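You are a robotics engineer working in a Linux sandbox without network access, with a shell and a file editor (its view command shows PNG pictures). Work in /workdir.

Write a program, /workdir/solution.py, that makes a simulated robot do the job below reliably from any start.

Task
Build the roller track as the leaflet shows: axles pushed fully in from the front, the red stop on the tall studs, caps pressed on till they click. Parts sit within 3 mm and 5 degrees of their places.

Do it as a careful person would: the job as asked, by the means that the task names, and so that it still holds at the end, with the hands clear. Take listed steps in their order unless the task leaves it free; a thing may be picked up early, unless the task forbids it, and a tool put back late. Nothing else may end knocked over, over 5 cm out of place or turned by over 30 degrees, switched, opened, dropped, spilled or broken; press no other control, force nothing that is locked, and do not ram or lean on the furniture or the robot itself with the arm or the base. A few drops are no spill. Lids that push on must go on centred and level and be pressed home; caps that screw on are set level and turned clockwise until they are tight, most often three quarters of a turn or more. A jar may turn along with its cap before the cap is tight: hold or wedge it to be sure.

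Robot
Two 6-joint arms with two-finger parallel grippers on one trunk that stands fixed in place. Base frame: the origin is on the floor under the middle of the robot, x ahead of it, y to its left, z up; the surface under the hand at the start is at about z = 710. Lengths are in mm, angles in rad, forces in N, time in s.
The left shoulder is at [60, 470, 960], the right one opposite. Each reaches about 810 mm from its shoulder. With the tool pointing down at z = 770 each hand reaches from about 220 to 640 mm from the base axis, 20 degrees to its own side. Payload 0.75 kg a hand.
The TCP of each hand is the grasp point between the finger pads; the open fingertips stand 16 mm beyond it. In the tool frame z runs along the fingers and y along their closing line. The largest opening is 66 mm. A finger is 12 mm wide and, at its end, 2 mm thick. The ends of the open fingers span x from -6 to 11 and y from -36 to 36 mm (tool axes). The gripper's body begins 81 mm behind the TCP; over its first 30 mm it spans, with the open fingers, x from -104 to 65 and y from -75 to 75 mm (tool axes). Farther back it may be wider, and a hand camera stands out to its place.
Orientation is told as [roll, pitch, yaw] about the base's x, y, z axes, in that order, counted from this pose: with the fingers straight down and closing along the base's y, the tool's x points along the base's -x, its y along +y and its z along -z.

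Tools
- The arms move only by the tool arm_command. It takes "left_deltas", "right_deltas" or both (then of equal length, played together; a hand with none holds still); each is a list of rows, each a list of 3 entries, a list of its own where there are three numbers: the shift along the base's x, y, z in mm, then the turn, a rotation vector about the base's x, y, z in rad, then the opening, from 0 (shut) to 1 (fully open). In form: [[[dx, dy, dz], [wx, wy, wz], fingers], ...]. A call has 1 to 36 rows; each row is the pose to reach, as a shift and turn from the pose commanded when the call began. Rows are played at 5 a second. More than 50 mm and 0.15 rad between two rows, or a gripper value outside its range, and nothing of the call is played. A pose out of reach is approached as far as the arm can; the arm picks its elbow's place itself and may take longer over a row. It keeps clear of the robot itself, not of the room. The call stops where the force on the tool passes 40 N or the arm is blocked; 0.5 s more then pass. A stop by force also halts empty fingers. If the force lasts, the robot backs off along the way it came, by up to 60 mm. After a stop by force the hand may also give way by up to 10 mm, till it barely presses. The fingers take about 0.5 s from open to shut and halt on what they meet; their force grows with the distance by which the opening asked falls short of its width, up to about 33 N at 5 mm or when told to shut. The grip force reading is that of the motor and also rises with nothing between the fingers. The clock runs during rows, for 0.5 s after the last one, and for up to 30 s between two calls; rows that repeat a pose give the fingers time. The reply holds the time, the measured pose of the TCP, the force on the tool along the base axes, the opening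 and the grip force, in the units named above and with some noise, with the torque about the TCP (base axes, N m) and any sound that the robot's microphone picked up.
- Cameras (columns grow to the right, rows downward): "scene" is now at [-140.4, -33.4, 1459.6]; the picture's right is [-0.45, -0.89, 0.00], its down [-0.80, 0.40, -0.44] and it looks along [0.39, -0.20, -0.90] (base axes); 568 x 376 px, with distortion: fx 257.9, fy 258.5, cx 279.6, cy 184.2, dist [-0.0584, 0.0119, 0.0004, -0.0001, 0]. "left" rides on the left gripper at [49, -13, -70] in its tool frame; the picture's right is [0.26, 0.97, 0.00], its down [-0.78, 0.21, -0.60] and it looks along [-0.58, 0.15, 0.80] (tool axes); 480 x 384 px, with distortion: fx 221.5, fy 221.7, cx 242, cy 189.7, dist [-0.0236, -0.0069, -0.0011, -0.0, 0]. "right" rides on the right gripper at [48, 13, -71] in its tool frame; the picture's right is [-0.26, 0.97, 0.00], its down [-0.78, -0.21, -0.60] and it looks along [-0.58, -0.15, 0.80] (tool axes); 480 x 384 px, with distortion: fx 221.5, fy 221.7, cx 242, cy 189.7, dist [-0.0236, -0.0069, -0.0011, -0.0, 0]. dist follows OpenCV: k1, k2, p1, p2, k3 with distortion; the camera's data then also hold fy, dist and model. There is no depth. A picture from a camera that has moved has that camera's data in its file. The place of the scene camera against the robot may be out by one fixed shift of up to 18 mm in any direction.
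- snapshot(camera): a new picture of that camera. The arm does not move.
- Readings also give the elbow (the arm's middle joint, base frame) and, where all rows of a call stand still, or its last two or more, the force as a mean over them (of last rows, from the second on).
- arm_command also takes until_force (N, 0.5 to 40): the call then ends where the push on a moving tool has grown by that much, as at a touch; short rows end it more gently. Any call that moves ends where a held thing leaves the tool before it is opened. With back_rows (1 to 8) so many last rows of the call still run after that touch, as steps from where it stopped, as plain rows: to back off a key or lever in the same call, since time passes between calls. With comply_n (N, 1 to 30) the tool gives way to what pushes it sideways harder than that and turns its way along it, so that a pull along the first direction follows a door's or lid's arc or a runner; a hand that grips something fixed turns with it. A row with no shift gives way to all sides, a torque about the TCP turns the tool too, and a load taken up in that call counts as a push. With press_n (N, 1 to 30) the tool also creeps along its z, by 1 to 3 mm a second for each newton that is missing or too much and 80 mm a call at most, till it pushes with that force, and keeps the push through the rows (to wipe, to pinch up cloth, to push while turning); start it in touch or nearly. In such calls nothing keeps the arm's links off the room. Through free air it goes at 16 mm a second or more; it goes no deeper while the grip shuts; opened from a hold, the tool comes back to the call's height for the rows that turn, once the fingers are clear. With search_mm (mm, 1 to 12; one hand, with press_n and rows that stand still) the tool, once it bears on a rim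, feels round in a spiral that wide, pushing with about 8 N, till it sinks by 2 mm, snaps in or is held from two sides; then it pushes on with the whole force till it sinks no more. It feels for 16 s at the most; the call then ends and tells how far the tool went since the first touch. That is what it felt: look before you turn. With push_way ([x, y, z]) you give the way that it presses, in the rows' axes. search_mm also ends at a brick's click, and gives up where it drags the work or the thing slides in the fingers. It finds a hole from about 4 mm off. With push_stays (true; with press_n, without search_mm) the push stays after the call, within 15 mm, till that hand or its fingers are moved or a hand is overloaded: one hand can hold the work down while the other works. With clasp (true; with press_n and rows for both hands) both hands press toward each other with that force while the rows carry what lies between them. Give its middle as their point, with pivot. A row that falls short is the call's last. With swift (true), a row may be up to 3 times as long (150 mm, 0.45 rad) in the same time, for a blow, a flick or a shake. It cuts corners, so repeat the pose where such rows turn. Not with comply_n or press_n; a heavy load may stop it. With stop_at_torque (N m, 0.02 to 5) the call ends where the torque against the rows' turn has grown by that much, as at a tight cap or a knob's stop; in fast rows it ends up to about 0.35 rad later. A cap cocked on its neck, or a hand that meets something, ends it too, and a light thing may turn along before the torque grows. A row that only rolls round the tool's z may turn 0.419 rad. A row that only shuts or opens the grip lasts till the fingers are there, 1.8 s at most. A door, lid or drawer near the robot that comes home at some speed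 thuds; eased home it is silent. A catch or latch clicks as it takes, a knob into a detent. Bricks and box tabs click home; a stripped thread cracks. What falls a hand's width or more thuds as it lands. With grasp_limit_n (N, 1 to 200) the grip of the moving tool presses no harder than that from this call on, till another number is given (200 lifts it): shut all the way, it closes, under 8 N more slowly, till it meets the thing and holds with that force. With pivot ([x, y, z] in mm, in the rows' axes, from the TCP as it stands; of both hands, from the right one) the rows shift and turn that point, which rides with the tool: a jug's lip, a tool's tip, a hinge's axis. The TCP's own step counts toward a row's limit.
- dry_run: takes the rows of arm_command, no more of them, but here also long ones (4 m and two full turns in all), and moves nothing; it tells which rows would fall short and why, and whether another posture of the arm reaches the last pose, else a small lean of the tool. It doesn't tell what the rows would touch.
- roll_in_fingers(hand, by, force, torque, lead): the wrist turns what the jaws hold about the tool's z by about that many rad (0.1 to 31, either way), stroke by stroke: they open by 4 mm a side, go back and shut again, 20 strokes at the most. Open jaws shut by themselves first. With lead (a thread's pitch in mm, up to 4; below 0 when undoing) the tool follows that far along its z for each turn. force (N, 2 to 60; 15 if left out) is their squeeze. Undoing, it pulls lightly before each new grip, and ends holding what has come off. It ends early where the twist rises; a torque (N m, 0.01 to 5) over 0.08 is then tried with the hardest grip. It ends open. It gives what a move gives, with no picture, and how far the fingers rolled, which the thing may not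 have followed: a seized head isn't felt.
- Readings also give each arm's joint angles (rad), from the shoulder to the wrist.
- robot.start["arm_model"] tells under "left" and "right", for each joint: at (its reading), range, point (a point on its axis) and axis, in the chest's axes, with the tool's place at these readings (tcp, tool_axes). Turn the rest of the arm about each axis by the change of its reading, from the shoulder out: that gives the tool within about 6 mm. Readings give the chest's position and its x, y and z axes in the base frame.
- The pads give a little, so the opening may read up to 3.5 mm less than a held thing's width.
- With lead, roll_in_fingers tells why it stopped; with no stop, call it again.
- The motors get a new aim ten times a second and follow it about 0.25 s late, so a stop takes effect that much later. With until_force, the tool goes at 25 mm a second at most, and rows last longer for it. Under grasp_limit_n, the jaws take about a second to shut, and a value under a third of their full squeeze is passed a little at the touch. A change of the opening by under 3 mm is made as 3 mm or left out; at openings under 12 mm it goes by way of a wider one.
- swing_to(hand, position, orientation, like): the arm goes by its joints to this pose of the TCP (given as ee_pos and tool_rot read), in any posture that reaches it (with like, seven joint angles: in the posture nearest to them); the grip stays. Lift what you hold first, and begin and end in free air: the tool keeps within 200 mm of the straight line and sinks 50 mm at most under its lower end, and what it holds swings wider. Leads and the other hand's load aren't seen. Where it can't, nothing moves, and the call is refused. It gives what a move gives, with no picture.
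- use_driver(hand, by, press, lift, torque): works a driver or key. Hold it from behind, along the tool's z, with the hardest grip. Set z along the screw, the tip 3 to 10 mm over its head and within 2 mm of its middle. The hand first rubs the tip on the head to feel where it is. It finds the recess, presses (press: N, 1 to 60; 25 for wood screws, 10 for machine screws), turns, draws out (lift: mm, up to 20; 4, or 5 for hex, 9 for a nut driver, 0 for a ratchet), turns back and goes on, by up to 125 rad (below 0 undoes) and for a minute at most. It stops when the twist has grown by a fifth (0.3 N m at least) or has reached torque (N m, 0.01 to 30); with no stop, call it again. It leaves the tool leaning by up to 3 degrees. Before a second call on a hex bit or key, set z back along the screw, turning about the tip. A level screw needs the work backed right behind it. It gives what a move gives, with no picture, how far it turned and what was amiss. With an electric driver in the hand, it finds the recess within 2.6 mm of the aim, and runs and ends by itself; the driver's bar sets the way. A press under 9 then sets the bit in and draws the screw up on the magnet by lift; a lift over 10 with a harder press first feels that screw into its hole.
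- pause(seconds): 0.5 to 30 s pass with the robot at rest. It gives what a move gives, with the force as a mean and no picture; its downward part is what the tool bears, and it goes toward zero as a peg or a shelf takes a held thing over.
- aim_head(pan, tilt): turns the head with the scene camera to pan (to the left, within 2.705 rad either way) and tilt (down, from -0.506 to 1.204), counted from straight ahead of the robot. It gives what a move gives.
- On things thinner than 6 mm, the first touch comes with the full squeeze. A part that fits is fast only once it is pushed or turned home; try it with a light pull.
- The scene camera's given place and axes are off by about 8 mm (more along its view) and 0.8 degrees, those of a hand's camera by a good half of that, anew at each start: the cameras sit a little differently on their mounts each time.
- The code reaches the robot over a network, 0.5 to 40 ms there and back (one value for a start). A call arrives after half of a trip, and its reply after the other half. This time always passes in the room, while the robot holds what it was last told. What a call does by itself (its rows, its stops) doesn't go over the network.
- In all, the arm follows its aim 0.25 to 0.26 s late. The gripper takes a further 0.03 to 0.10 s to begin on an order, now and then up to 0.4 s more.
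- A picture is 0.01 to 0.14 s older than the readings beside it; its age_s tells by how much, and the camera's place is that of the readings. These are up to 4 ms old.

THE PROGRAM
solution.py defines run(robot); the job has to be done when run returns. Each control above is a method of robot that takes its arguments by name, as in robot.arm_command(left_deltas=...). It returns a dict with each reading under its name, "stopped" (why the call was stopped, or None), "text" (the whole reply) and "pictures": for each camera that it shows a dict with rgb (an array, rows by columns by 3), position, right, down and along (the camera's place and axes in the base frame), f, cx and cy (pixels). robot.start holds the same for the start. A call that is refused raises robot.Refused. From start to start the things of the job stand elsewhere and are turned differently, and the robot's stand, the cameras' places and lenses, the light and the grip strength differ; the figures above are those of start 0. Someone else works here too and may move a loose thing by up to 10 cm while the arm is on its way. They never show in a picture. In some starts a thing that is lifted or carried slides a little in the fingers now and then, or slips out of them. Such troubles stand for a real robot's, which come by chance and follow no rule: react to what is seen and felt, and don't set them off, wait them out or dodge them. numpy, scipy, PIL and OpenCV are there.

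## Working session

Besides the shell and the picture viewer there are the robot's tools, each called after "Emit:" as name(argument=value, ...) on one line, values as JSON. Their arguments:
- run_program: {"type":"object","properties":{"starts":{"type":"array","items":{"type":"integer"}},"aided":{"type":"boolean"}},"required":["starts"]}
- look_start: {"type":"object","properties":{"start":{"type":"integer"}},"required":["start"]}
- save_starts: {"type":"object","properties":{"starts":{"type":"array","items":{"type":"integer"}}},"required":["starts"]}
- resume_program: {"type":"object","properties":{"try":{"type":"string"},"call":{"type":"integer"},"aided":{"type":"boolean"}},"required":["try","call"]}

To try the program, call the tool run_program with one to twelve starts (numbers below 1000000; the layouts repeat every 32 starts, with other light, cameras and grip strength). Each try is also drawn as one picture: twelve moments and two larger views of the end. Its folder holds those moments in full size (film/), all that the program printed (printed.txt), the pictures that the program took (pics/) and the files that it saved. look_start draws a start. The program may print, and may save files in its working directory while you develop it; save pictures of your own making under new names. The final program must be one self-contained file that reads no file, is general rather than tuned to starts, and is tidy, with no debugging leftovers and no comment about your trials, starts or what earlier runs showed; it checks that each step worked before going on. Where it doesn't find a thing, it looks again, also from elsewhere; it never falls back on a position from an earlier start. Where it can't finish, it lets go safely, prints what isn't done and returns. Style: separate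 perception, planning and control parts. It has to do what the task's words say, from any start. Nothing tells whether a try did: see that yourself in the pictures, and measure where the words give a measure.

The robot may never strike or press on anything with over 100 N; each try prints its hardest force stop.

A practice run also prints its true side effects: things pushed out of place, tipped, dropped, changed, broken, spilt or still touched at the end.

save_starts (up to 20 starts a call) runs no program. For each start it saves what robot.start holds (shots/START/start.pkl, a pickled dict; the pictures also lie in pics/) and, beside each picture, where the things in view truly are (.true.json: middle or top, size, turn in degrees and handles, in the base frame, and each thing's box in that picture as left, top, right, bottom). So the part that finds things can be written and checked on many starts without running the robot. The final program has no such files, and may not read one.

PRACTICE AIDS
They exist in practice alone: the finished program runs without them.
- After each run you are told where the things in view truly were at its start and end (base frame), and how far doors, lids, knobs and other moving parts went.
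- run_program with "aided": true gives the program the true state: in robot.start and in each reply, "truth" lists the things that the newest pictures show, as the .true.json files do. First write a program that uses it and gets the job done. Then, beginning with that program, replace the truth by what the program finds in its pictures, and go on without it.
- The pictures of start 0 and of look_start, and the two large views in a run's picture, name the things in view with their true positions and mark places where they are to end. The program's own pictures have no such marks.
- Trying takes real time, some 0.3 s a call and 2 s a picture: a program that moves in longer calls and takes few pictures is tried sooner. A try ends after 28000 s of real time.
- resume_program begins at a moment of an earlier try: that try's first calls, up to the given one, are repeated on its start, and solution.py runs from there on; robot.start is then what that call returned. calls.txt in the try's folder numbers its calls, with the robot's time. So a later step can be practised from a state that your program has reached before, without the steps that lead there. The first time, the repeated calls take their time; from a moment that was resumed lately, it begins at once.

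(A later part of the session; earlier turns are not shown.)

```bash
cd /workdir && cat src/h_space.py src/i_plan.py
```

```text
from g_scene import *

BODY_SKIN = np.vstack([solid.shell(4, 14) for solid in hand_solids() + [camera_solid()]])
FINGER_SKIN = np.vstack([solid.skin(spacing) for solid, spacing in zip(finger_solids(1), (4, 10))])
# The robot's own platform, in the base frame, with the distance that the arms keep from it.
PLATFORM = box((-300, 183), (-700, 700), (600, 848), "other")
ARM_MARGIN = 35
FULL_STRETCH = 603


def hand_skin(opening):
    finger = FINGER_SKIN + opening / 2 * Y
    return np.vstack([BODY_SKIN, finger, finger * (1, -1, 1)])


def forearm_skin(hand, q):
    elbow, wrist = apply(hand.stand, hand.chain.links(hand.true_angles(q))[0][1:3])
    return (np.linspace(elbow, wrist, 10)[:, None] + 38 * np.vstack([np.eye(3), -np.eye(3)])).reshape(-1, 3)


class Obstacles:
    """Solids to be kept clear of, each given with its pose and a margin."""

    def __init__(self, entries):
        self.entries = [(solid, inv(t), margin) for solid, t, margin in entries]
        self.low = np.array([apply(t, solid.corners).min(0) - margin for solid, t, margin in entries])
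        self.high = np.array([apply(t, solid.corners).max(0) + margin for solid, t, margin in entries])

    def clearance(self, points, enough):
        """The least distance of the points beyond the margins, if that is less than enough."""
        near = (self.low < points.max(0) + enough) & (self.high > points.min(0) - enough)
        for k in np.flatnonzero(near.all(1)):
            close = points[((points > self.low[k] - enough) & (points < self.high[k] + enough)).all(1)]
            if len(close):
                solid, to_solid, margin = self.entries[k]
                enough = min(enough, solid.clearance(apply(to_solid, close)).min() - margin)
                if enough < -2:
                    break
        return enough


def arm_entries(hand):
    entries = [(solid, body.world, ARM_MARGIN) for body in hand.bodies for solid in body.solids]
    return entries + [(Solid(forearm_skin(hand, hand.q), "other", False), np.eye(4), ARM_MARGIN)]


class Space:
    """Where one hand can go among the things of the scene, but for those ignored, and the given entries."""

    def __init__(self, scene, hand, entries=(), ignored=()):
        bodies = [scene.kit, scene.room] + [p for p in scene.parts if p not in ignored and p.parent is not hand]
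        self.hand, self.whim = hand, scene.whim
        self.obstacles = Obstacles([(solid, body.world, 0) for body in bodies for solid in body.solids
                                    if solid.colour != "hole"] + [(PLATFORM, hand.stand, -12), *entries])

    def leeway(self, q):
        """How far the joints are from their limits, at the least."""
        return ((q[:, None] - self.hand.chain.limits) * (1, -1)).min()

    def posture(self, tool):
        """The posture for this pose, if it is clear of the joints' limits and of a straight elbow or wrist."""
        q = self.hand.posture(tool)
        if q is None or self.leeway(q) < 0 or self.stretch(q) > FULL_STRETCH or abs(q[3]) > 1.9 or abs(q[4]) < 0.15:
            return None
        return q

    def stretch(self, q):
        corners = self.hand.chain.links(q)[0]
        return norm(corners[2] - corners[0])

    def effort(self, q):
        """How awkward a posture is: stretched, leaning, twisted, near a limit, or with a nearly straight wrist."""
        tilt, stretch = np.arccos(np.clip(-self.hand.chain.links(q)[2][2, 2], -1, 1)), self.stretch(q)
        terms = [(stretch - 480) / 40, (stretch - 585) / 3, tilt / (25 * DEG), abs(q[5]) / 2.5, (abs(q[5]) - 2.8) * 20,
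                 (0.1 - self.leeway(q)) * 40, (0.4 - abs(q[4])) * 12]
        return (np.maximum(terms, 0) ** 2).sum()

    def clearance(self, q, skin, enough=20):
        """How clear the arm is in this posture, with skin as the points that go with the tool."""
        points = np.vstack([apply(self.hand.place(q), skin), forearm_skin(self.hand, q)])
        platform = PLATFORM.clearance(apply(self.hand.chain.pose(q), skin)).min()
        return self.obstacles.clearance(points, enough if platform > 12 else min(enough, 1 + platform / 4))

    def withdrawn(self, q, up, back):
        """The posture with the tool higher, and nearer to the shoulder."""
        tool = self.hand.place(q)
        way = unit((apply(self.hand.stand, self.hand.chain.shoulder) - tool[:3, 3]) * (1, 1, 0))
        return self.posture(shifted(tool, up * Z + back * way))

    def between(self, a, b, mm, rad):
        """Postures on the line from a to b, so close that the tool moves about so far from one to the next."""
        poses = [self.hand.chain.pose(q) for q in np.linspace(a, b, 5)]
        steps = np.abs([gap(t, before) for before, t in zip(poses, poses[1:])])
        count = 4 * max(np.linalg.norm(steps[:, :3], axis=1).max() / mm, np.linalg.norm(steps[:, 3:], axis=1).max() / rad)
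        return list(np.linspace(a, b, int(count) + 2)[1:])

    def route(self, goal, skin, margin=15):
        """The corners of a clear way to the goal posture; None if there is none."""
        start = self.hand.q
        ends = [(q, self.hand.place(q)[:3, 3], self.clearance(q, skin, margin) - 1.5) for q in (start, goal)]

        def clear(a, b):
            for q in self.between(a, b, 16, 0.1):
                at = self.hand.place(q)[:3, 3]
                needed = min([margin] + [least + 0.15 * norm(at - end) for _, end, least in ends])
                if self.clearance(q, skin, margin) < needed:
                    return False
            return True

        lifts = [(0, 0), (30, 0), (60, 15), (100, 40), (60, 100), (150, 100), (220, 160)]
        firsts, lasts = ([self.withdrawn(q, *lift) if any(lift) else q for lift in lifts] for q in (start, goal))
        firsts = [(k, q) for k, q in enumerate(firsts) if q is not None and (not k or clear(start, q))]
        lasts = [(k, q) for k, q in enumerate(lasts) if q is not None and (not k or clear(q, goal))]
        for (_, first), (_, last) in sorted(product(firsts, lasts), key=lambda p: p[0][0] ** 2 + p[1][0] ** 2):
            if clear(first, last):
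                return [first, last, goal]
        return None
from h_space import *

LEANS = np.array([0, 15, -15, 25, -25, 35, -35, 45, -45]) * DEG
# How much wider than a part the fingers are when they reach for it and when they let go of it.
REACH_PLAY, RELEASE_PLAY = 12, 7
# How steeply a camera looks down, in degrees.
FROM_ABOVE, FROM_THE_SIDE, ANY_HEIGHT = (55, 70), (15, 28), (20, 35, 50, 70)


def basis(first, second):
    """The rotation whose x is along the first vector and whose y is as near as can be to the second."""
    third = unit(np.cross(first, second))
    return np.c_[unit(first), np.cross(third, unit(first)), third]


def tool_turn(kind, side, lean):
    """How the tool is turned in a part's frame: closing across it, one way round or the other, and leaning along it."""
    return rot(kind.closing * lean) @ basis(np.cross(side * kind.closing, -Z), side * kind.closing)


def grips(kind, fine=False):
    """The poses, in a part's frame, in which the tool can hold it; the fine choice adds more, and higher ones."""
    twists, rises, leans = (0,), (0,), LEANS
    if fine and kind is CAP:
        twists, rises, leans = np.array([0, 7, 14]) * DEG, (0, 3), np.arange(-50, 51, 5) * DEG
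    elif fine and kind is STOP:
        rises = (0, 4, 7)
    for point, side, lean, twist, rise in product(kind.grips, (1,) if kind is CAP else (1, -1), leans, twists, rises):
        r = rot(Z * twist) @ tool_turn(kind, side, lean)
        yield pose(point + rise * Z - r @ (FINGER_X, 0, FINGER_END - kind.depth), r)


def spins(kind, t):
    """The poses that are the same as this one but for a turn about a round part's axis."""
    if kind.axis is None:
        return [t]
    if kind is CAP:
        return [t @ pose(r=rot(Z * angle)) for angle in np.arange(0, 360, 20) * DEG]
    level = basis(t[:3, 0], np.cross(Z, t[:3, 0]))
    return [pose(t[:3, 3], level @ rot(X * angle)) for angle in LEANS]


def as_picked(kind, t, fine=False):
    """The poses in which a part lying at t may come to be in the fingers, each with a cost.

    The fingers can tip a bar, and with the fine choice also push it aside as they shut.
    """
    if kind.axis is not None:
        return [(spun, 0) for spun in spins(kind, t)]
    skews, shifts = ((0, 8, 14, 20), (0, 4)) if fine else ((0, 4, 8, 14), (0,))
    return [(t @ pose(sign * shift * X, rot(sign * skew * DEG * Y)), skew / 2.5 + shift)
            for sign, skew, shift in product((1, -1), skews, shifts) if sign > 0 or skew or shift]


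def as_placed(kind, t):
    """The poses that do for a part that is to be at t."""
    ends = [t] if kind in (AXLE, CAP) else [t, t @ pose(r=rot(Z * np.pi))]
    return [(spun, 0) for end in ends for spun in spins(kind, end)]


def sweep(q, other):
    """The cost of swinging a held part far round between two postures."""
    return 0 if other is None else 1.5 * (np.maximum(np.abs(q - other) - 1.3, 0) ** 2).sum()


def cheapest(space, options, grip, skin, shifts, bound=np.inf, other=None):
    """Of the (pose, cost) options for a part, the best for the arm at all the shifts; gives (cost, pose).

    The part is carried from there to the other posture, or back, if one is given.
    """
    ranked, best = [], (bound, None)
    for t, cost in options:
        postures = list(takewhile(lambda q: q is not None, (space.posture(shifted(t @ grip, s)) for s in shifts)))
        if len(postures) == len(shifts):
            cost += space.whim() + max(map(space.effort, postures)) + sweep(postures[0], other)
            ranked.append((cost, t, postures))
    for cost, t, postures in sorted(ranked, key=lambda entry: entry[0]):
        if cost >= best[0]:
            break
        clearance = min(space.clearance(q, skin, 4) for q in postures)
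        cost += (4 - clearance) ** 2 / 2 + 25 * max(1 - clearance, 0)
        if clearance > -2 and cost < best[0]:
            best = (cost, t)
    return best


# A narrow opening that a part meets so far before its seat, at these points, while it is held at the pivots.
Mouth = namedtuple("Mouth", "before points pivots", defaults=[[]])


class Seat:
    """Where a part belongs, the mouths that it passes, in their order, and the way that it comes.

    It is let go so far short of its home, and counts as set once it is within the slack of that.
    Where it binds in the hand within the glide of that, it is left to slide down by itself.
    """

    def __init__(self, home, mouths=(), way=-Z, short=0, slack=3):
        self.home, self.mouths, self.way, self.short, self.slack = home, mouths, way, short, slack
        self.pose = shifted(home, -short * way)
        self.stroke = (mouths[0].before if mouths else 5) + 14
        self.glide = max(9, mouths[-1].before - 20) if mouths else 6

    def best(self, space, kind, grip, bound=np.inf, start=None):
        return cheapest(space, as_placed(kind, self.pose), grip, hand_skin(kind.width + RELEASE_PLAY),
                        [0 * self.way, -self.stroke * self.way], bound, start)

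    def lag(self, part):
        """How far a part on its way into the seat is from where it is let go; infinite if it is elsewhere."""
        offsets = min((part.keys - apply(t, part.kind.keys) for t, _ in as_placed(part.kind, self.pose)), key=norm)
        lag, aside = lag_and_aside(offsets, self.way)
        return lag if aside < 6 and -self.short - 6 < lag < self.stroke else np.inf


def lag_and_aside(offsets, way):
    """How far the offsets go against the way, and how far across it, at the most."""
    return (offsets @ -way).max(), np.linalg.norm(np.cross(offsets, way), axis=1).max()


def rail_seat(x):
    tall, short = (x, -STUD_Y, 80), (x, STUD_Y, 60)
    return Seat(pose((x, 0, 33)), [Mouth(74.2, [tall, short]), Mouth(52.2, [short], [tall])])


def roller_seat(scene, y):
    x = np.mean([rail.world[0, 3] for rail in scene.built(RAIL)])
    return Seat(pose((x, y, 40.7)), [Mouth(28.3, [(-40, y, RAIL_TOP), (40, y, RAIL_TOP)])])


def axle_seat(scene, y):
    front = min(scene.built(RAIL), key=lambda rail: rail.world[0, 3]).world[:3, 3]
    near, far = (-STUD_X, y, AXLE_HEIGHT), (41, y, AXLE_HEIGHT)
    return Seat(pose((front[0] - 7 + 51.4, y + front[1], AXLE_HEIGHT)),
                [Mouth(104, [near]), Mouth(89, [near]), Mouth(8, [far], [near])], X, 11, 25)


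def stop_seat():
    studs = [(x, -STUD_Y, 80) for x in (-STUD_X, STUD_X)]
    return Seat(pose((0, -STUD_Y, 65), rot(Z * np.pi / 2)), [Mouth(32.2, studs)])


def cap_seat(x, y):
    home = pose((x, y, (STOP_TOP if y < 0 else RAIL_TOP) + 8.5))
    return Seat(home, [Mouth(6.2, [home[:3, 3]])], short=4)


def spots(scene, kind):
    """The places where a part can be put down for a while."""
    if kind is ROLLER:
        seats = [Seat(t) for t in RUNNERS] + [roller_seat(scene, y) for y in SLOTS[3:]]
        return [seat for seat in seats if scene.vacant(kind, [seat.pose])]
    if kind is RAIL:
        poses = level_poses(list(product((-112, -160), (0, -45, 45), (0,))), [0])
    else:
        yaws = {STOP: (0, np.pi / 2), AXLE: (0, np.pi / 2, -np.pi / 2)}.get(kind, (0,))
        rows = (-135, -84) if kind is CAP else (-135,)
        poses = level_poses(list(product(rows, (0, 60, -60, 120, -120), (0,))), yaws)
    return [Seat(t) for t in scene.vacant(kind, poses @ kind.rest)]


Transfer = namedtuple("Transfer", "cost hand picked grip")


def plan_pick(space, kind, lying, grip, bound, end=None, fine=False):
    """The cost of taking a part that lies at a pose with this grip, and the part's pose as it is taken."""
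    closing = np.vstack([hand_skin(kind.width + REACH_PLAY), hand_skin(kind.width)])
    return cheapest(space, as_picked(kind, lying, fine), grip, closing, [0 * Z, 25 * Z], bound, end)


def plan_transfer(scene, part, lying, seat, bound):
    """The best hand and grip to take a part that lies at a pose to a seat; with no hand if there is none."""
    best = Transfer(bound, None, None, None)
    for hand in scene.hands[::-1]:
        space = Space(scene, hand, (), [part])
        for grip in grips(part.kind):
            cost, placed = seat.best(space, part.kind, grip, best.cost)
            if placed is not None:
                more, picked = plan_pick(space, part.kind, lying, grip, best.cost - cost, hand.posture(placed @ grip))
                if picked is not None:
                    best = Transfer(cost + more, hand, picked, grip)
    return best


def plan_fetch(scene, parts, seat):
    """The best way to bring one of the parts toward a seat: (part, transfer, the spot where it stops over or None)."""
    best, bound = None, 45
    for part in parts:
        if (direct := plan_transfer(scene, part, part.world, seat, bound)).hand:
            best, bound = (part, direct, None), direct.cost
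    for spot in spots(scene, parts[0].kind) if bound > 16 else ():
        if norm((spot.pose - seat.pose)[:3, 3]) > 20:
            second = plan_transfer(scene, parts[0], spot.pose, seat, bound - 3)
            for part in parts if second.hand else ():
                if (first := plan_transfer(scene, part, part.world, spot, bound - 2 - second.cost)).hand:
                    best, bound = (part, first, spot), first.cost + second.cost + 1
    return best


def plan_rescue(scene, parts):
    """The same for parts that are hard to get at: by whatever grip takes one best, to any handy spot."""
    picks, kind, bound = [], parts[0].kind, 130
    for part, hand in product(parts, scene.hands):
        space = Space(scene, hand, (), [part])
        for grip in grips(kind, True):
            cost, picked = plan_pick(space, kind, part.world, grip, bound, fine=True)
            if picked is not None:
                picks.append((part, space, Transfer(cost, hand, picked, grip)))
                bound = min(bound, cost + 15)
    for part, space, transfer in sorted(picks, key=lambda pick: pick[2].cost):
        start = transfer.hand.posture(transfer.picked @ transfer.grip)
        costs = [(spot.best(space, kind, transfer.grip, 45, start)[0], spot) for spot in spots(scene, kind)]
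        cost, spot = min(costs, key=lambda entry: entry[0], default=(45, None))
        if cost < 45:
            return part, transfer, spot
    return None


def can_be_taken(scene, part, entries):
    """Whether a hand could well take a part once the other loose ones are gone and these things are in the way."""
    spaces = [Space(scene, hand, entries, [other for other in scene.parts if not other.built]) for hand in scene.hands]
    return any(plan_pick(space, part.kind, part.world, grip, 24)[1] is not None
               for space, grip in product(spaces, grips(part.kind)))


def plan_press(scene, part, home, point, way, stroke):
    """The best hand, and its pose at the end, for shut fingertips to push a point of a part along the way home.

    The point and the way are in the part's frame.
    """
    best, shifts = (np.inf, None, None), np.linspace(0, -stroke * home[:3, :3] @ way, 3)
    for hand, side, lean in product(scene.hands, (1, -1), LEANS):
        r = tool_turn(part.kind, side, lean)
        if r[:, 2] @ way > 0.25:
            corner = (FINGER_X + np.clip(25 * r[:, 0] @ way, -4.9, 4.9), 0, FINGER_END)
            grip = pose(point - r @ corner, r)
            cost, t = cheapest(Space(scene, hand, (), [part]), as_picked(part.kind, home), grip, hand_skin(0), shifts,
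                               best[0])
            if t is not None:
                best = (cost, hand, t @ grip)
    return best[1:]


def views(space, target, distances, elevations):
    """Each (cost, posture) in which the hand's camera has the target just clear of its fingertips, the best first."""
    hand, found = space.hand, []
    sight = hand.camera.local[:3, :3] @ unit((0, -0.2, 1))
    for azimuth, elevation, roll in product(np.arange(0, 360, 22.5) * DEG, np.array(elevations) * DEG, (0, -0.7, 0.7)):
        way = rot(Z * azimuth) @ rot(Y * elevation) @ X
        r = rot(way * roll) @ basis(way, np.cross(Z, way)) @ basis(sight, Y).T
        for distance in distances:
            q = space.posture(pose(target - distance * way - r @ hand.camera.local[:3, 3], r))
            if q is not None:
                found.append((distance / 25 + space.effort(q) / 4, q))
    return sorted(found, key=lambda entry: entry[0])


def plan_showing(space, other, part, t):
    """The posture that holds a part at a pose, but shifted along y till the other hand's camera can come close."""
    shoulder, skin = apply(other.stand, other.chain.shoulder), hand_skin(part.kind.width)
    skin, tool, best = np.vstack([skin, apply(part.local, part.kind.skin)]), t @ inv(part.local), None
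    for shift in np.outer(np.arange(0, 240, 20), Y * np.sign(shoulder[1])):
        tip, q = apply(t, part.kind.keys[0]) + shift, space.posture(shifted(tool, shift))
        if q is not None and abs(tip[1]) < 130 and sweep(q, best) < 1 and space.clearance(q, skin, 4) > 1:
            best = q
            if norm((tip - shoulder)[:2]) < 660:
                break
    return best


def plan_view(scene, space, part, others, elevations, count=14):
    """The postures from which a free hand's camera, with those of the others, tells most of a part's keys."""
    hand, keys, skin = space.hand, part.keys, hand_skin(WIDEST)
    now, opening, chosen = hand.q, hand.opening, []
    stay = [(0, now)] if elevations is ANY_HEIGHT else []
    for _, q in stay + views(space, keys[0], (150, 190, 240, 300, 380, 480), elevations):
        eye = apply(hand.place(q), hand.camera.local[:3, 3])
        if all(norm(eye - other) > 70 for other, _ in chosen) and space.clearance(q, skin, 18) >= (18 if chosen else 12):
            chosen.append((eye, q))
            if len(chosen) == count:
                break
    doubts = []
    for _, q in chosen:
        hand.set(q, WIDEST)
        doubts.append(scene.doubt(part, [hand, *others]) * (0.8 if q is now else 1) * (1 + scene.whim() / 10))
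    hand.set(now, opening)
    return [chosen[k][1] for k in np.argsort(doubts)]
```

```bash
cd /workdir && cat src/g_scene.py src/c_model.py
```

```text
from f_hand import *

TABLE_HEIGHT = 710
SIDES = ("left", "right")


class Trouble(Exception):
    """A step that can't be done."""


class Part(Frame):
    """A part of the kit. Its parent is the hand that holds it; once it is firm, its pose in that hand is kept."""

    def __init__(self, kind, local, cov):
        super().__init__(local, cov, None, kind.solids)
        self.kind, self.built, self.firm, self.origin = kind, False, False, local

    @property
    def keys(self):
        return apply(self.world, self.kind.keys)

    def about_pads(self, cov):
        """The covariance of a held part's pose, given that of its point between the pads."""
        lever = np.eye(6)
        lever[:3, 3:] = np.cross(self.local[:3, 3] - (FINGER_X, 0, 10), np.eye(3))
        return lever @ cov @ lever.T

    def sliding(self, mm):
        """How a held part may have moved between the pads."""
        return self.about_pads(spread((mm, 0.1, mm), (0.15, 1.4 * mm, 0.15)))

    def attach(self, hand, picked):
        """Notes that the hand has shut on the part, which has centred it and turned it flat to the pads."""
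        t, self.origin = inv(hand.world) @ picked, self.world
        across = t[:3, :3] @ self.kind.closing
        square = rot(np.cross(across, Y * np.sign(across[1]))) @ t[:3, :3]
        grip = min(apply(t, self.kind.grips), key=norm)
        self.local, self.parent = pose(grip * (1, 0, 1) + square @ t[:3, :3].T @ (t[:3, 3] - grip), square), hand
        self.cov = self.about_pads(spread((1, 0.5, 1), (1, 2, 1)))

    def detach(self):
        self.local, self.parent, self.cov, self.firm = self.world, None, spread(1.5, 1.5), False

    def overlaps(self, other):
        """Whether so much of this part would be inside the other that they can't both be there."""
        core = apply(inv(other.world) @ self.world, np.vstack([solid.shell(-3) for solid in self.kind.filled]))
        return np.mean(np.min([solid.clearance(core) for solid in other.kind.filled], axis=0) < 0) > 0.1


def level_poses(places, yaws):
    """A level pose for each of the places at each of the yaws."""
    poses = np.tile(np.eye(4), (len(places), len(yaws), 1, 1))
    poses[:, :, :3, :3], poses[:, :, :3, 3] = turns(2, np.array(yaws)), np.array(places)[:, None]
    return poses.reshape(-1, 4, 4)


def part_marks(kind):
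    """The colours of a part inside its outline, and not just outside it."""
    return Marks(*((solid.shell(outward), solid.colour, weight / len(kind.filled))
                   for solid in kind.filled for outward, weight in ((-2.5, 1), (5, -0.5))))


def finger_marks(hand):
    """The colour of the fingers inside their outline, as the hand's own camera sees it, and not outside it."""
    groups = []
    for finger in hand.fingers:
        wedge = finger.solids[0]
        seen, crease = wedge.outline(apply(inv(finger.world), hand.camera.world[:3, 3]))
        seen = seen[~crease & (wedge.points[seen, 2] > -15)]
        groups += [(apply(finger.world, wedge.points[seen] - 1.5 * sign * wedge.outward[seen]), "finger", sign)
                   for sign in (1, -1)]
    return Marks(*groups)


def kit_marks(placed):
    """The colours of the board, of the base plate and of the parts placed as (kind, pose)."""
    plate = np.array([(x, y, PLATE_TOP) for x in (-54, -40, 0, 54) for y in np.linspace(-152, 152, 12)])
    groups = [(plate, "plate", 0.25)]
    groups += [(apply(t, kind.solids[0].shell(-3)[::2]), kind.solids[0].colour, kind.length / 2000)
               for kind, t in placed]
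    board = np.array([(x, y, 0) for x in np.linspace(-195, 110, 9) for y in np.linspace(-340, 340, 19)])
    taken = cKDTree(np.vstack([points[:, :2] for points, _, _ in groups]))
    return Marks(*groups, (board[taken.query(board[:, :2])[0] > 22], "board", 0.4))


class Scene:
    """What is known of the kit, its parts and the hands, kept up to date by pictures."""

    def __init__(self, robot):
        self.robot, self.parts = robot, []
        self.kit, self.room = (Frame(np.eye(4), solids=solids) for solids in (kit_solids(), room_solids()))
        self.hands = [Hand(side, robot.start) for side in SIDES]
        self.fit, self.pictures, self.last_seen = None, [], {}
        self.random, self.setbacks = np.random.default_rng(0), 0

    @property
    def bodies(self):
        return [self.kit, self.room] + self.parts + [body for hand in self.hands for body in hand.bodies]

    def whim(self):
        """A cost drawn by chance, so that a step that has failed is planned differently."""
        return self.random.uniform(0, 3 * min(self.setbacks, 3))

    def loose(self, kind):
        return [part for part in self.parts if part.kind is kind and not part.built]

    def built(self, kind):
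        return [part for part in self.parts if part.kind is kind and part.built]

    def shoot(self, hand):
        return Picture(self.robot.snapshot(camera=hand.side)["pictures"][hand.side], hand.camera, hand.gain)

    def mount_camera(self, hand, pictures):
        """Finds how the hand's camera sits from the outline of its open fingers."""
        marks, eye = finger_marks(hand), hand.camera.world[:3, 3]
        maps = [ColourMap(picture, [], marks.colours, 2) for picture in pictures]
        turn, along, fits = np.kron(np.eye(2), hand.local[:3, :3]), np.r_[hand.camera.local[:3, 2], 0, 0, 0], []
        across = hand.camera.cov - 0.95 * hand.camera.cov[0, 0] * np.outer(along, along)
        for depth in np.outer(np.linspace(-12, 12, 7), along):
            step, _ = best_step(lambda steps: marks.score(maps, moved(marks.points, -(steps + depth) @ turn.T, eye)), across)
            fits.append(Fit(pictures, hand.fingers, hand.fingers, [hand.camera], (8, 5, 3, 2, 2), {hand.camera: step + depth}))
            fits[-1].undo()
        best = max(fits, key=lambda fit: fit.support(hand.fingers)[1])
        self.fit = best  # dev
        if best.support(hand.fingers)[1] < 0.65:
            return False
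        hand.camera.nudge(best.total)
        return True

    def overview(self):
        """Seeks the kit in a picture from the head; if it is there, notes where it and its big parts are."""
        data = self.robot.snapshot(camera="scene")["pictures"]["scene"]
        eye = Frame(camera_pose(data), spread((20, 20, 15), (0.8, 0.8, 2)))
        picture, marks = Picture(data, eye), kit_marks([(ROLLER, runner) for runner in RUNNERS])
        places = [(x, y, TABLE_HEIGHT - TABLE_TOP) for x in range(300, 700, 16) for y in range(-500, 500, 16)]
        kit, _ = marks.best_pose([ColourMap(picture, [], marks.colours, 1.5, 1.8)],
                                 level_poses(places, np.arange(-42, 43, 6) * DEG), spread(10, (0.5, 0.5, 3)))
        eye.local, self.parts = inv(kit) @ eye.local, []
        picture.balance([self.kit])
        self.fit = Fit([picture], [self.kit, self.room], [self.kit], [eye], (5, 3, 2))
        if self.fit.support([self.kit])[1] < 0.4:
            return False
        kit = camera_pose(data) @ inv(eye.local)
        kit = pose(np.r_[kit[:2, 3], TABLE_HEIGHT - TABLE_TOP], rot(rotvec(kit[:3, :3]) * Z))
        for hand in self.hands:
            hand.base = inv(kit)
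            hand.set(hand.q, hand.opening)
        self.take_stock((ROLLER, RAIL, STOP), [picture])
        return len(self.parts) >= 4

    def missing(self, kind):
        return sum(part.kind is kind for part in self.parts) < kind.count

    def seek(self, kind, pictures):
        """The best match by colour for a part that lies where no known body does; None if there is none."""
        marks, middle = part_marks(kind), apply(kind.rest, kind.solids[0].centre)
        maps, places = [ColourMap(picture, self.bodies, marks.colours) for picture in pictures], [np.zeros((0, 3))]
        for colour_map, level in product(maps, (0, TABLE_TOP)):
            pixels = np.argwhere(colour_map.maps[..., marks.colours[0]] > 0.2)[:, ::-1]
            eye, rays = colour_map.picture.eye, colour_map.picture.rays(pixels)
            rays = rays[rays[:, 2] < -0.1]
            beneath = eye + rays * (level + middle[2] - eye[2]) / rays[:, 2:] - middle[2] * Z
            on_board = ((beneath > BOARD.low) & (beneath < BOARD.high))[:, :2].all(1)
            places.append(beneath[on_board == (level == 0)])
        places = np.vstack(places)
        places = places[(np.abs(places[:, :2] - (-60, 0)) < (200, 450)).all(1)]
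        if not len(places):
            return None
        places = places[np.unique(places[:, :2] // (kind.width / 3 + 1), axis=0, return_index=True)[1]]
        yaws = np.arange(-np.pi / 2, np.pi * (1.5 if kind is AXLE else 0.5), kind.width / kind.length)
        poses = level_poses(places[::len(places) // 400 + 1], yaws) @ shifted(kind.rest, -middle * (1, 1, 0))
        cov = spread((4, 4, 0.2), (0.2, 0.2, 3))
        if (last := self.last_seen.get(kind.name)) is not None:
            poses = np.vstack([poses, [shifted(last, -drop * Z) for drop in range(0, int(max(last[2, 3], 1)), 3)]])
            cov = spread(3, 3)
        t, score = marks.best_pose(maps, poses, cov)
        print("seek", kind.name, t[:3, 3], round(score, 2))  # dev
        return Part(kind, t, cov) if score > 0.3 else None

    def confirm(self, new, pictures):
        """Fits parts that were added on a guess, and takes back those whose outlines the pictures don't show."""
        if new:
            fit = Fit(pictures, self.bodies, new, new, (4, 3, 2))
            fit.accept()
            for part in new:
                part.cov = part.cov + spread((2, 2, 0.2), (0.2, 0.2, 1))
                expected, share = fit.support([part])
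                print(part.kind.name, part.world[:3, 3], expected, round(share, 2))  # dev
                twin = any(part.overlaps(other) for other in self.parts[:self.parts.index(part)] if other.kind is part.kind)
                if twin or expected < (30 if part.kind is AXLE else 8) or share < 0.45:
                    self.parts.remove(part)

    def take_stock(self, kinds, pictures):
        """Adds the parts of these kinds that are missing so far, where colours and outlines show them."""
        known = len(self.parts)
        for kind in kinds:
            while self.missing(kind) and (part := self.seek(kind, pictures)):
                self.parts.append(part)
        self.confirm(self.parts[known:], pictures)

    def vacant(self, kind, poses):
        """Those of the poses at which a part of this kind would be clear of the loose parts and of its like."""
        others = [apply(part.world, part.kind.skin) for part in self.parts
                  if part.parent is None and (not part.built or part.kind is kind)]
        taken = cKDTree(np.vstack(others + [1e4 * Z]))
        return [t for t in poses if taken.query(apply(t, kind.skin))[0].min() > 8]

    def check_saddles(self, pictures):
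        """Adds the axles that lie in their saddles."""
        new = [Part(AXLE, t, spread((2, 1, 0.5), 0.5)) for t in self.vacant(AXLE, SADDLES)]
        self.parts += new
        self.confirm(new, pictures)

    def register(self, hand, picture, needed):
        """Finds a hand's pose, however roughly it is known, from its picture; tells if that shows enough outlines."""
        standing, derivative = self.standing, hand.freedom()[1]
        marks = kit_marks([(part.kind, part.world) for part in standing[1:]])
        screens = [body for body in self.bodies if body not in standing + [self.room]]
        maps, cov = [ColourMap(picture, screens, marks.colours, 3, 1.8)], derivative @ hand.cov @ derivative.T

        def fit_from(step, windows):
            hand.nudge(step)
            picture.balance(self.bodies)
            hand.nudge(-step)
            return Fit([picture], self.bodies, standing, [hand] + standing[1:], windows, {hand: step})

        best = None
        for caution in (0.01, 1, 0.003, 0.03, 0):
            def score(steps):
                doubt = (steps.T * np.linalg.solve(cov, steps.T)).sum(0)
                return marks.score(maps, moved(marks.points, -steps, hand.local[:3, 3])) - caution * doubt

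            step = hand.cov @ derivative.T @ np.linalg.solve(cov, best_step(score, cov, 1000, 7)[0])
            fit = fit_from(step, (12, 9, 6, 4, 3, 2))
            fit.undo()
            print("  register", caution, "%d/%.2f" % fit.support(standing), derivative @ fit.total[fit.slices[0]])  # dev
            if fit.support(standing)[1] > needed:
                needed, best = fit.support(standing)[1], fit.total[fit.slices[0]]
                if needed > 0.85:
                    break
        if best is not None:
            self.fit = fit_from(best, (6, 4, 3, 2))
            self.fit.accept()
            hand.gain = picture.gain
        return best is not None

    @property
    def standing(self):
        return [self.kit] + [part for part in self.parts if part.parent is None]

    @property
    def traced(self):
        return [self.kit] + self.parts + [finger for hand in self.hands for finger in hand.fingers]

    def look(self, hands, windows=(5, 3, 2), sliding=0.5):
        """Takes a picture from each of these hands and fits all that they show; held parts may have slid so far."""
        self.pictures = [self.shoot(hand) for hand in hands]
        parts = [part for part in self.parts if not part.firm]
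        for part in parts:
            part.cov = part.cov + (spread(0.05, 0.03) if part.parent is None else part.sliding(sliding))
        for hand in self.hands:
            hand.cov[hand.WANDER, hand.WANDER] += spread(0.2, 0.05)
        self.jolt(0.05)
        fit = Fit(self.pictures, self.bodies, self.traced, self.hands + parts, windows)
        supports = [fit.support(self.standing, picture) for picture in self.pictures]
        if any(expected > 120 and share < 0.5 for expected, share in supports):
            fit.undo()
            for hand, picture, (expected, share) in zip(hands, self.pictures, supports):
                if expected > 120 and share < 0.5:
                    self.reorient(hand, picture, max(share + 0.15, 0.55))
            fit = Fit(self.pictures, self.bodies, self.traced, self.hands + parts, windows)
        self.fit = fit
        self.fit.accept([part for part in parts if self.fit.support([part])[1] < 0.3])

    def reorient(self, hand, picture, needed):
        """Finds a hand anew whose picture doesn't suit the model, as after the board has been pushed."""
        known, hand.cov = hand.cov, hand.cov + 0.3 * hand.prior
        if self.register(hand, picture, needed):
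            self.jolt(5)
        else:
            hand.cov = known

    def jolt(self, mm):
        """Allows for the board having slid on the table by about so much."""
        for hand in self.hands:
            hand.cov[hand.STAND, hand.STAND] += spread((mm, mm, 0), (0, 0, mm / 5))

    def seen(self, part):
        """Whether the last look showed the part's outline where it is thought to be."""
        expected, share = self.fit.support([part])
        return expected >= 8 and share >= 0.4

    def missed(self, part):
        """Whether the last look should have shown the part's outline, and didn't."""
        return self.fit.support([part])[0] >= 8 and not self.seen(part)

    def relocate(self, part, cov):
        """Seeks a part in the last look's pictures, within cov of where it was thought to be; tells if it was found."""
        marks, (expected, share) = part_marks(part.kind), self.fit.support([part])
        others = [body for body in self.bodies if body is not part]
        maps = [ColourMap(picture, others, marks.colours, 1.5) for picture in self.pictures]
        turn = np.kron(np.eye(2), part.parent.world[:3, :3] if part.parent else np.eye(3))
        points, known = apply(part.world, marks.points), part.cov
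        step, score = best_step(lambda steps: marks.score(maps, moved(points, steps @ turn.T, part.world[:3, 3])), cov)
        part.cov = cov
        fit = Fit(self.pictures, self.bodies, [part], [part], (8, 5, 3, 2), {part: step})
        count, better = fit.support([part])
        print("relocate", part.kind.name, expected, round(share, 2), "->", count, round(better, 2), "score", round(score, 2), fit.total[:3], fit.total[3:] / DEG)  # dev
        if better >= max(0.45, share + 0.1) and count * better >= 15:
            fit.accept()
            return True
        fit.undo()
        part.cov = known
        return False

    def audit(self):
        """Seeks anew, or forgets, the loose parts that the last look should have shown clearly, and didn't."""
        for part in self.standing[1:]:
            expected, share = self.fit.support([part])
            if not part.built and expected >= 30 and share < (0.15 if part.kind is AXLE else 0.35):
                if not self.relocate(part, spread((10, 10, 1), (1, 1, 10))):
                    self.lose(part)

    def load(self, hand):
        return next((part for part in self.parts if part.parent is hand), None)

    def lose(self, part):
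        """Forgets a part that isn't where it was thought to be."""
        self.parts.remove(part)
        self.last_seen[part.kind.name] = part.world

    def read(self, reply):
        """Takes in the robot's readings. Fingers that have shut all the way have lost what they held."""
        for hand in self.hands:
            hand.read(reply)
        for part in [part for part in self.parts if part.parent and part.parent.opening < 2]:
            self.lose(part)
            raise Trouble(f"the {part.kind.name} slipped out of the fingers")

    def doubt(self, part, hands):
        """By how many mm pictures from these hands would leave the keys of a part in doubt."""
        estimates = self.hands + [part]
        information = block_diag(*(np.linalg.inv(hand.cov + 0.3 * hand.prior) for hand in self.hands),
                                 np.linalg.inv(spread(2, 2)))
        for hand in hands:
            edges = Edges(Picture(hand.lens, hand.camera), self.bodies, self.traced)
            jacobian = edges.linearised(estimates)
            information += jacobian.T @ (jacobian * edges.weights()[:, None])
        keys = part.keys
        jacobian = slopes(keys.repeat(3, 0), np.tile(np.eye(3), (len(keys), 1)), [part], np.zeros(keys.size, int),
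                          self.kit, estimates)
        return np.sqrt(np.trace(jacobian @ np.linalg.solve(information, jacobian.T)) / len(keys))
from b_solids import *

# The kit's frame has its origin on the board under the middle of the base plate; x to the back, y to the left.
TABLE_TOP, PLATE_TOP, RAIL_TOP, STOP_TOP = -12, 12, 54, 76
STUD_X, STUD_Y, STUD_OVERHANG = 48, 143.1, 10.2
SLOTS = (np.arange(6) - 2.5) * 42
AXLE_HEIGHT, SHAFT_RADIUS = 42.2, 3.4
BOARD = box((-204.6, 119.2), (-350, 350), (TABLE_TOP, 0), "board", True)
RUNNERS = [pose((x, y, 15)) for x in (-129.5, -17.5) for y in (200, 258, 316)]
SADDLES = [pose((x, y, 12.3)) for x in (-114, 38) for y in (-215, -265, -315)]
# The fingers in the tool's frame: the x of their middle, the z of their ends, and their widest opening.
FINGER_X, FINGER_END, WIDEST = 3.5, 16, 66


def kit_solids():
    solids = [BOARD, box((-62, 62), (-159.5, 159.5), (0, PLATE_TOP), "plate", True)]
    for x in (-STUD_X, STUD_X):
        for y, top in ((STUD_Y, RAIL_TOP), (-STUD_Y, STOP_TOP)):
            solids.append(turned(Z, [(PLATE_TOP, 3), (top + STUD_OVERHANG, 3)], (x, y, 0), "steel", False))
    for x in (-24, 24):
        solids.append(box((x - 2.85, x + 2.85), (-131, 131), (PLATE_TOP, 25.8), "black", True))
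        for y in np.arange(-3, 4) * 42:
            solids.append(Solid([(x + a * 2.85, y + b * half, z) for a in (-1, 1) for b in (-1, 1)
                                 for half, z in ((5.05, 25.8), (5.05, 42.5), (1, 47.1))], "black"))
    for x, y, _ in (runner[:3, 3] for runner in RUNNERS):
        solids.append(box((x - 32, x + 32), (y - 13, y + 13), (0, 3.5), "wood"))
    for x, y, _ in (saddle[:3, 3] for saddle in SADDLES):
        solids += [box((x + at - 4, x + at + 4), (y - 9.5, y + 9.5), (0, 11), "wood") for at in (-35, 42)]
    return solids


def room_solids():
    """The table, the leaflet on its stand, and the back of the table, which the hands keep out of."""
    leaflet = [(x, y, z) for y in (-212, 212) for x, z in ((126, TABLE_TOP), (280, 256), (325, TABLE_TOP))]
    return [box((-400, 600), (-600, 900), (-60, TABLE_TOP), "other"), Solid(leaflet, "other", False),
            box((150, 600), (370, 900), (TABLE_TOP, 300), "other")]


def finger_solids(side):
    """One finger, with its pad at y = 0."""
    tip = [(x, y, FINGER_END) for x in (-4.9, 4.9) for y in (0, 1.8)]
    wedge = tip + [(19.5, 5, -33.6), (15.4, 24.5, -36), (-23.3, 5, -36), (-23.3, 20, -36)]
    knuckle = [(x, y, z) for y in (7, 23.5)
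               for x, z in ((17, -34), (27, -45), (28, -55), (22, -66), (16, -85), (-20, -85), (-24, -36))]
    return [Solid(np.multiply(corners, (1, side, 1)) + FINGER_X * X, "finger", corners is wedge)
            for corners in (wedge, knuckle)]


def hand_solids():
    """The slide that carries the fingers, the motor behind it, and the bracket."""
    return [box((-30, 32), (-75, 75), (-111, -81), "other"), box((-32, 32), (-32, 32), (-200, -111), "other"),
            box((-104, -32), (-34, 34), (-155, -100), "other")]


def camera_solid():
    return box((32, 66), (-24, 24), (-98, -66), "other")


class Kind:
    """A kind of part: its shape, how it rests, how it is gripped, and the points that have to line up with its seat."""

    def __init__(self, name, count, solids, rest, width, closing, grips, depth, keys, axis=None):
        self.name, self.count, self.solids, self.axis = name, count, solids, axis
        self.rest, self.width, self.length = rest, width, max((s.high - s.low).max() for s in solids)
        self.closing, self.grips, self.depth = closing, np.array(grips, float), depth
        self.keys = np.array(keys, float)
        self.filled = [solid for solid in solids if solid.colour != "hole"]
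        self.skin = np.vstack([solid.skin(8) for solid in self.filled])


RAIL = Kind("rail", 2, [box((-7, 7), (-155, 155), (-21, 21), "blue", True)]
            + [hole(Z, 3.5, (0, y, 21)) for y in (-STUD_Y, STUD_Y)]
            + [hole(X, 4, (x, y, AXLE_HEIGHT - PLATE_TOP - 21)) for x in (-7, 7) for y in SLOTS],
            rest=pose(21 * Z), width=14, closing=X, grips=[(0, 0, 10)], depth=12,
            keys=[(0, -STUD_Y, -21), (0, STUD_Y, -21)])
STOP = Kind("stop", 1, [box((-10, 10), (-59, 59), (-11, 11), "red", True)]
            + [hole(Z, 3.5, (0, y, 11)) for y in (-STUD_X, STUD_X)],
            rest=pose(11 * Z), width=20, closing=X, grips=[(0, y, 3) for y in (0, -20, 20, -35, 35, -48, 48)], depth=8,
            keys=[(0, -STUD_X, -11), (0, STUD_X, -11)])
ROLLER = Kind("roller", 6, [turned(X, [(-40, 15), (40, 15)], (0, 0, 0), "orange")]
              + [hole(X, 4.2, (x, 0, 0)) for x in (-40, 40)],
              rest=pose(15 * Z), width=30, closing=Y, grips=[(0, 0, 0)], depth=5.5, keys=[(-40, 0, 0), (40, 0, 0)], axis=X)
AXLE = Kind("axle", 6, [turned(X, [(-63.5, 8), (-51.4, 8)], (0, 0, 0), "black"),
                        turned(X, [(-51.4, SHAFT_RADIUS), (60.5, SHAFT_RADIUS), (63.5, 1.5)], (0, 0, 0), "steel")],
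            rest=pose(5.8 * Z, rot(2.45 * DEG * Y)), width=16, closing=Y, grips=[(-59, 0, 0)], depth=6,
            keys=[(63.5, 0, 0), (0, 0, 0)], axis=X)
CAP = Kind("cap", 4, [turned(Z, [(-8.5, 9), (6, 9), (8.5, 6.5)], (0, 0, 0), "yellow")],
           rest=pose(8.5 * Z), width=18, closing=Y, grips=[(0, 0, 1)], depth=5, keys=[(0, 0, -8.5)], axis=Z)
KINDS = (ROLLER, RAIL, STOP, CAP, AXLE)
```

```bash
cd /workdir && cat tmp/ex_tab.py | head -50; PYTHONPATH=$PYTHONPATH:tmp python3 tmp/ex_tab.py 030 2>&1 | cut -c1-170 | head -70
```

```text
import sys,re,numpy as np
for run in sys.argv[1:]:
    print('==',run);out='';k=0
    for l in open('runs/%s/log.txt'%run):
        v=[np.array(x.split(),float) for x in re.findall(r'\[([^\],]*)\]',l)] if 'examined' in l or 'fetch' in l else None
        if '=== step' in l and 'axle' in l: out+='\n'+l.split()[4]+':'
        if 'examined' in l:
            k+=1;out+=' (%s d%d y%.1f z%.1f)'%(l.split()[3],np.linalg.norm(v[0]),v[1][1],v[1][2])+('' if k%2 else ' |')
        if 'BLOCKED axle' in l: out+=' B'+l.split()[4]
        if 'TROUBLE' in l and out and 'axle' in l: out+='\n   '
    print(out[1:])
== 030
Traceback (most recent call last):
  File "/workdir/tmp/ex_tab.py", line 4, in <module>
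    for l in open('runs/%s/log.txt'%run):
             ~~~~^^^^^^^^^^^^^^^^^^^^^^^
FileNotFoundError: [Errno 2] No such file or directory: 'runs/030/log.txt'
```

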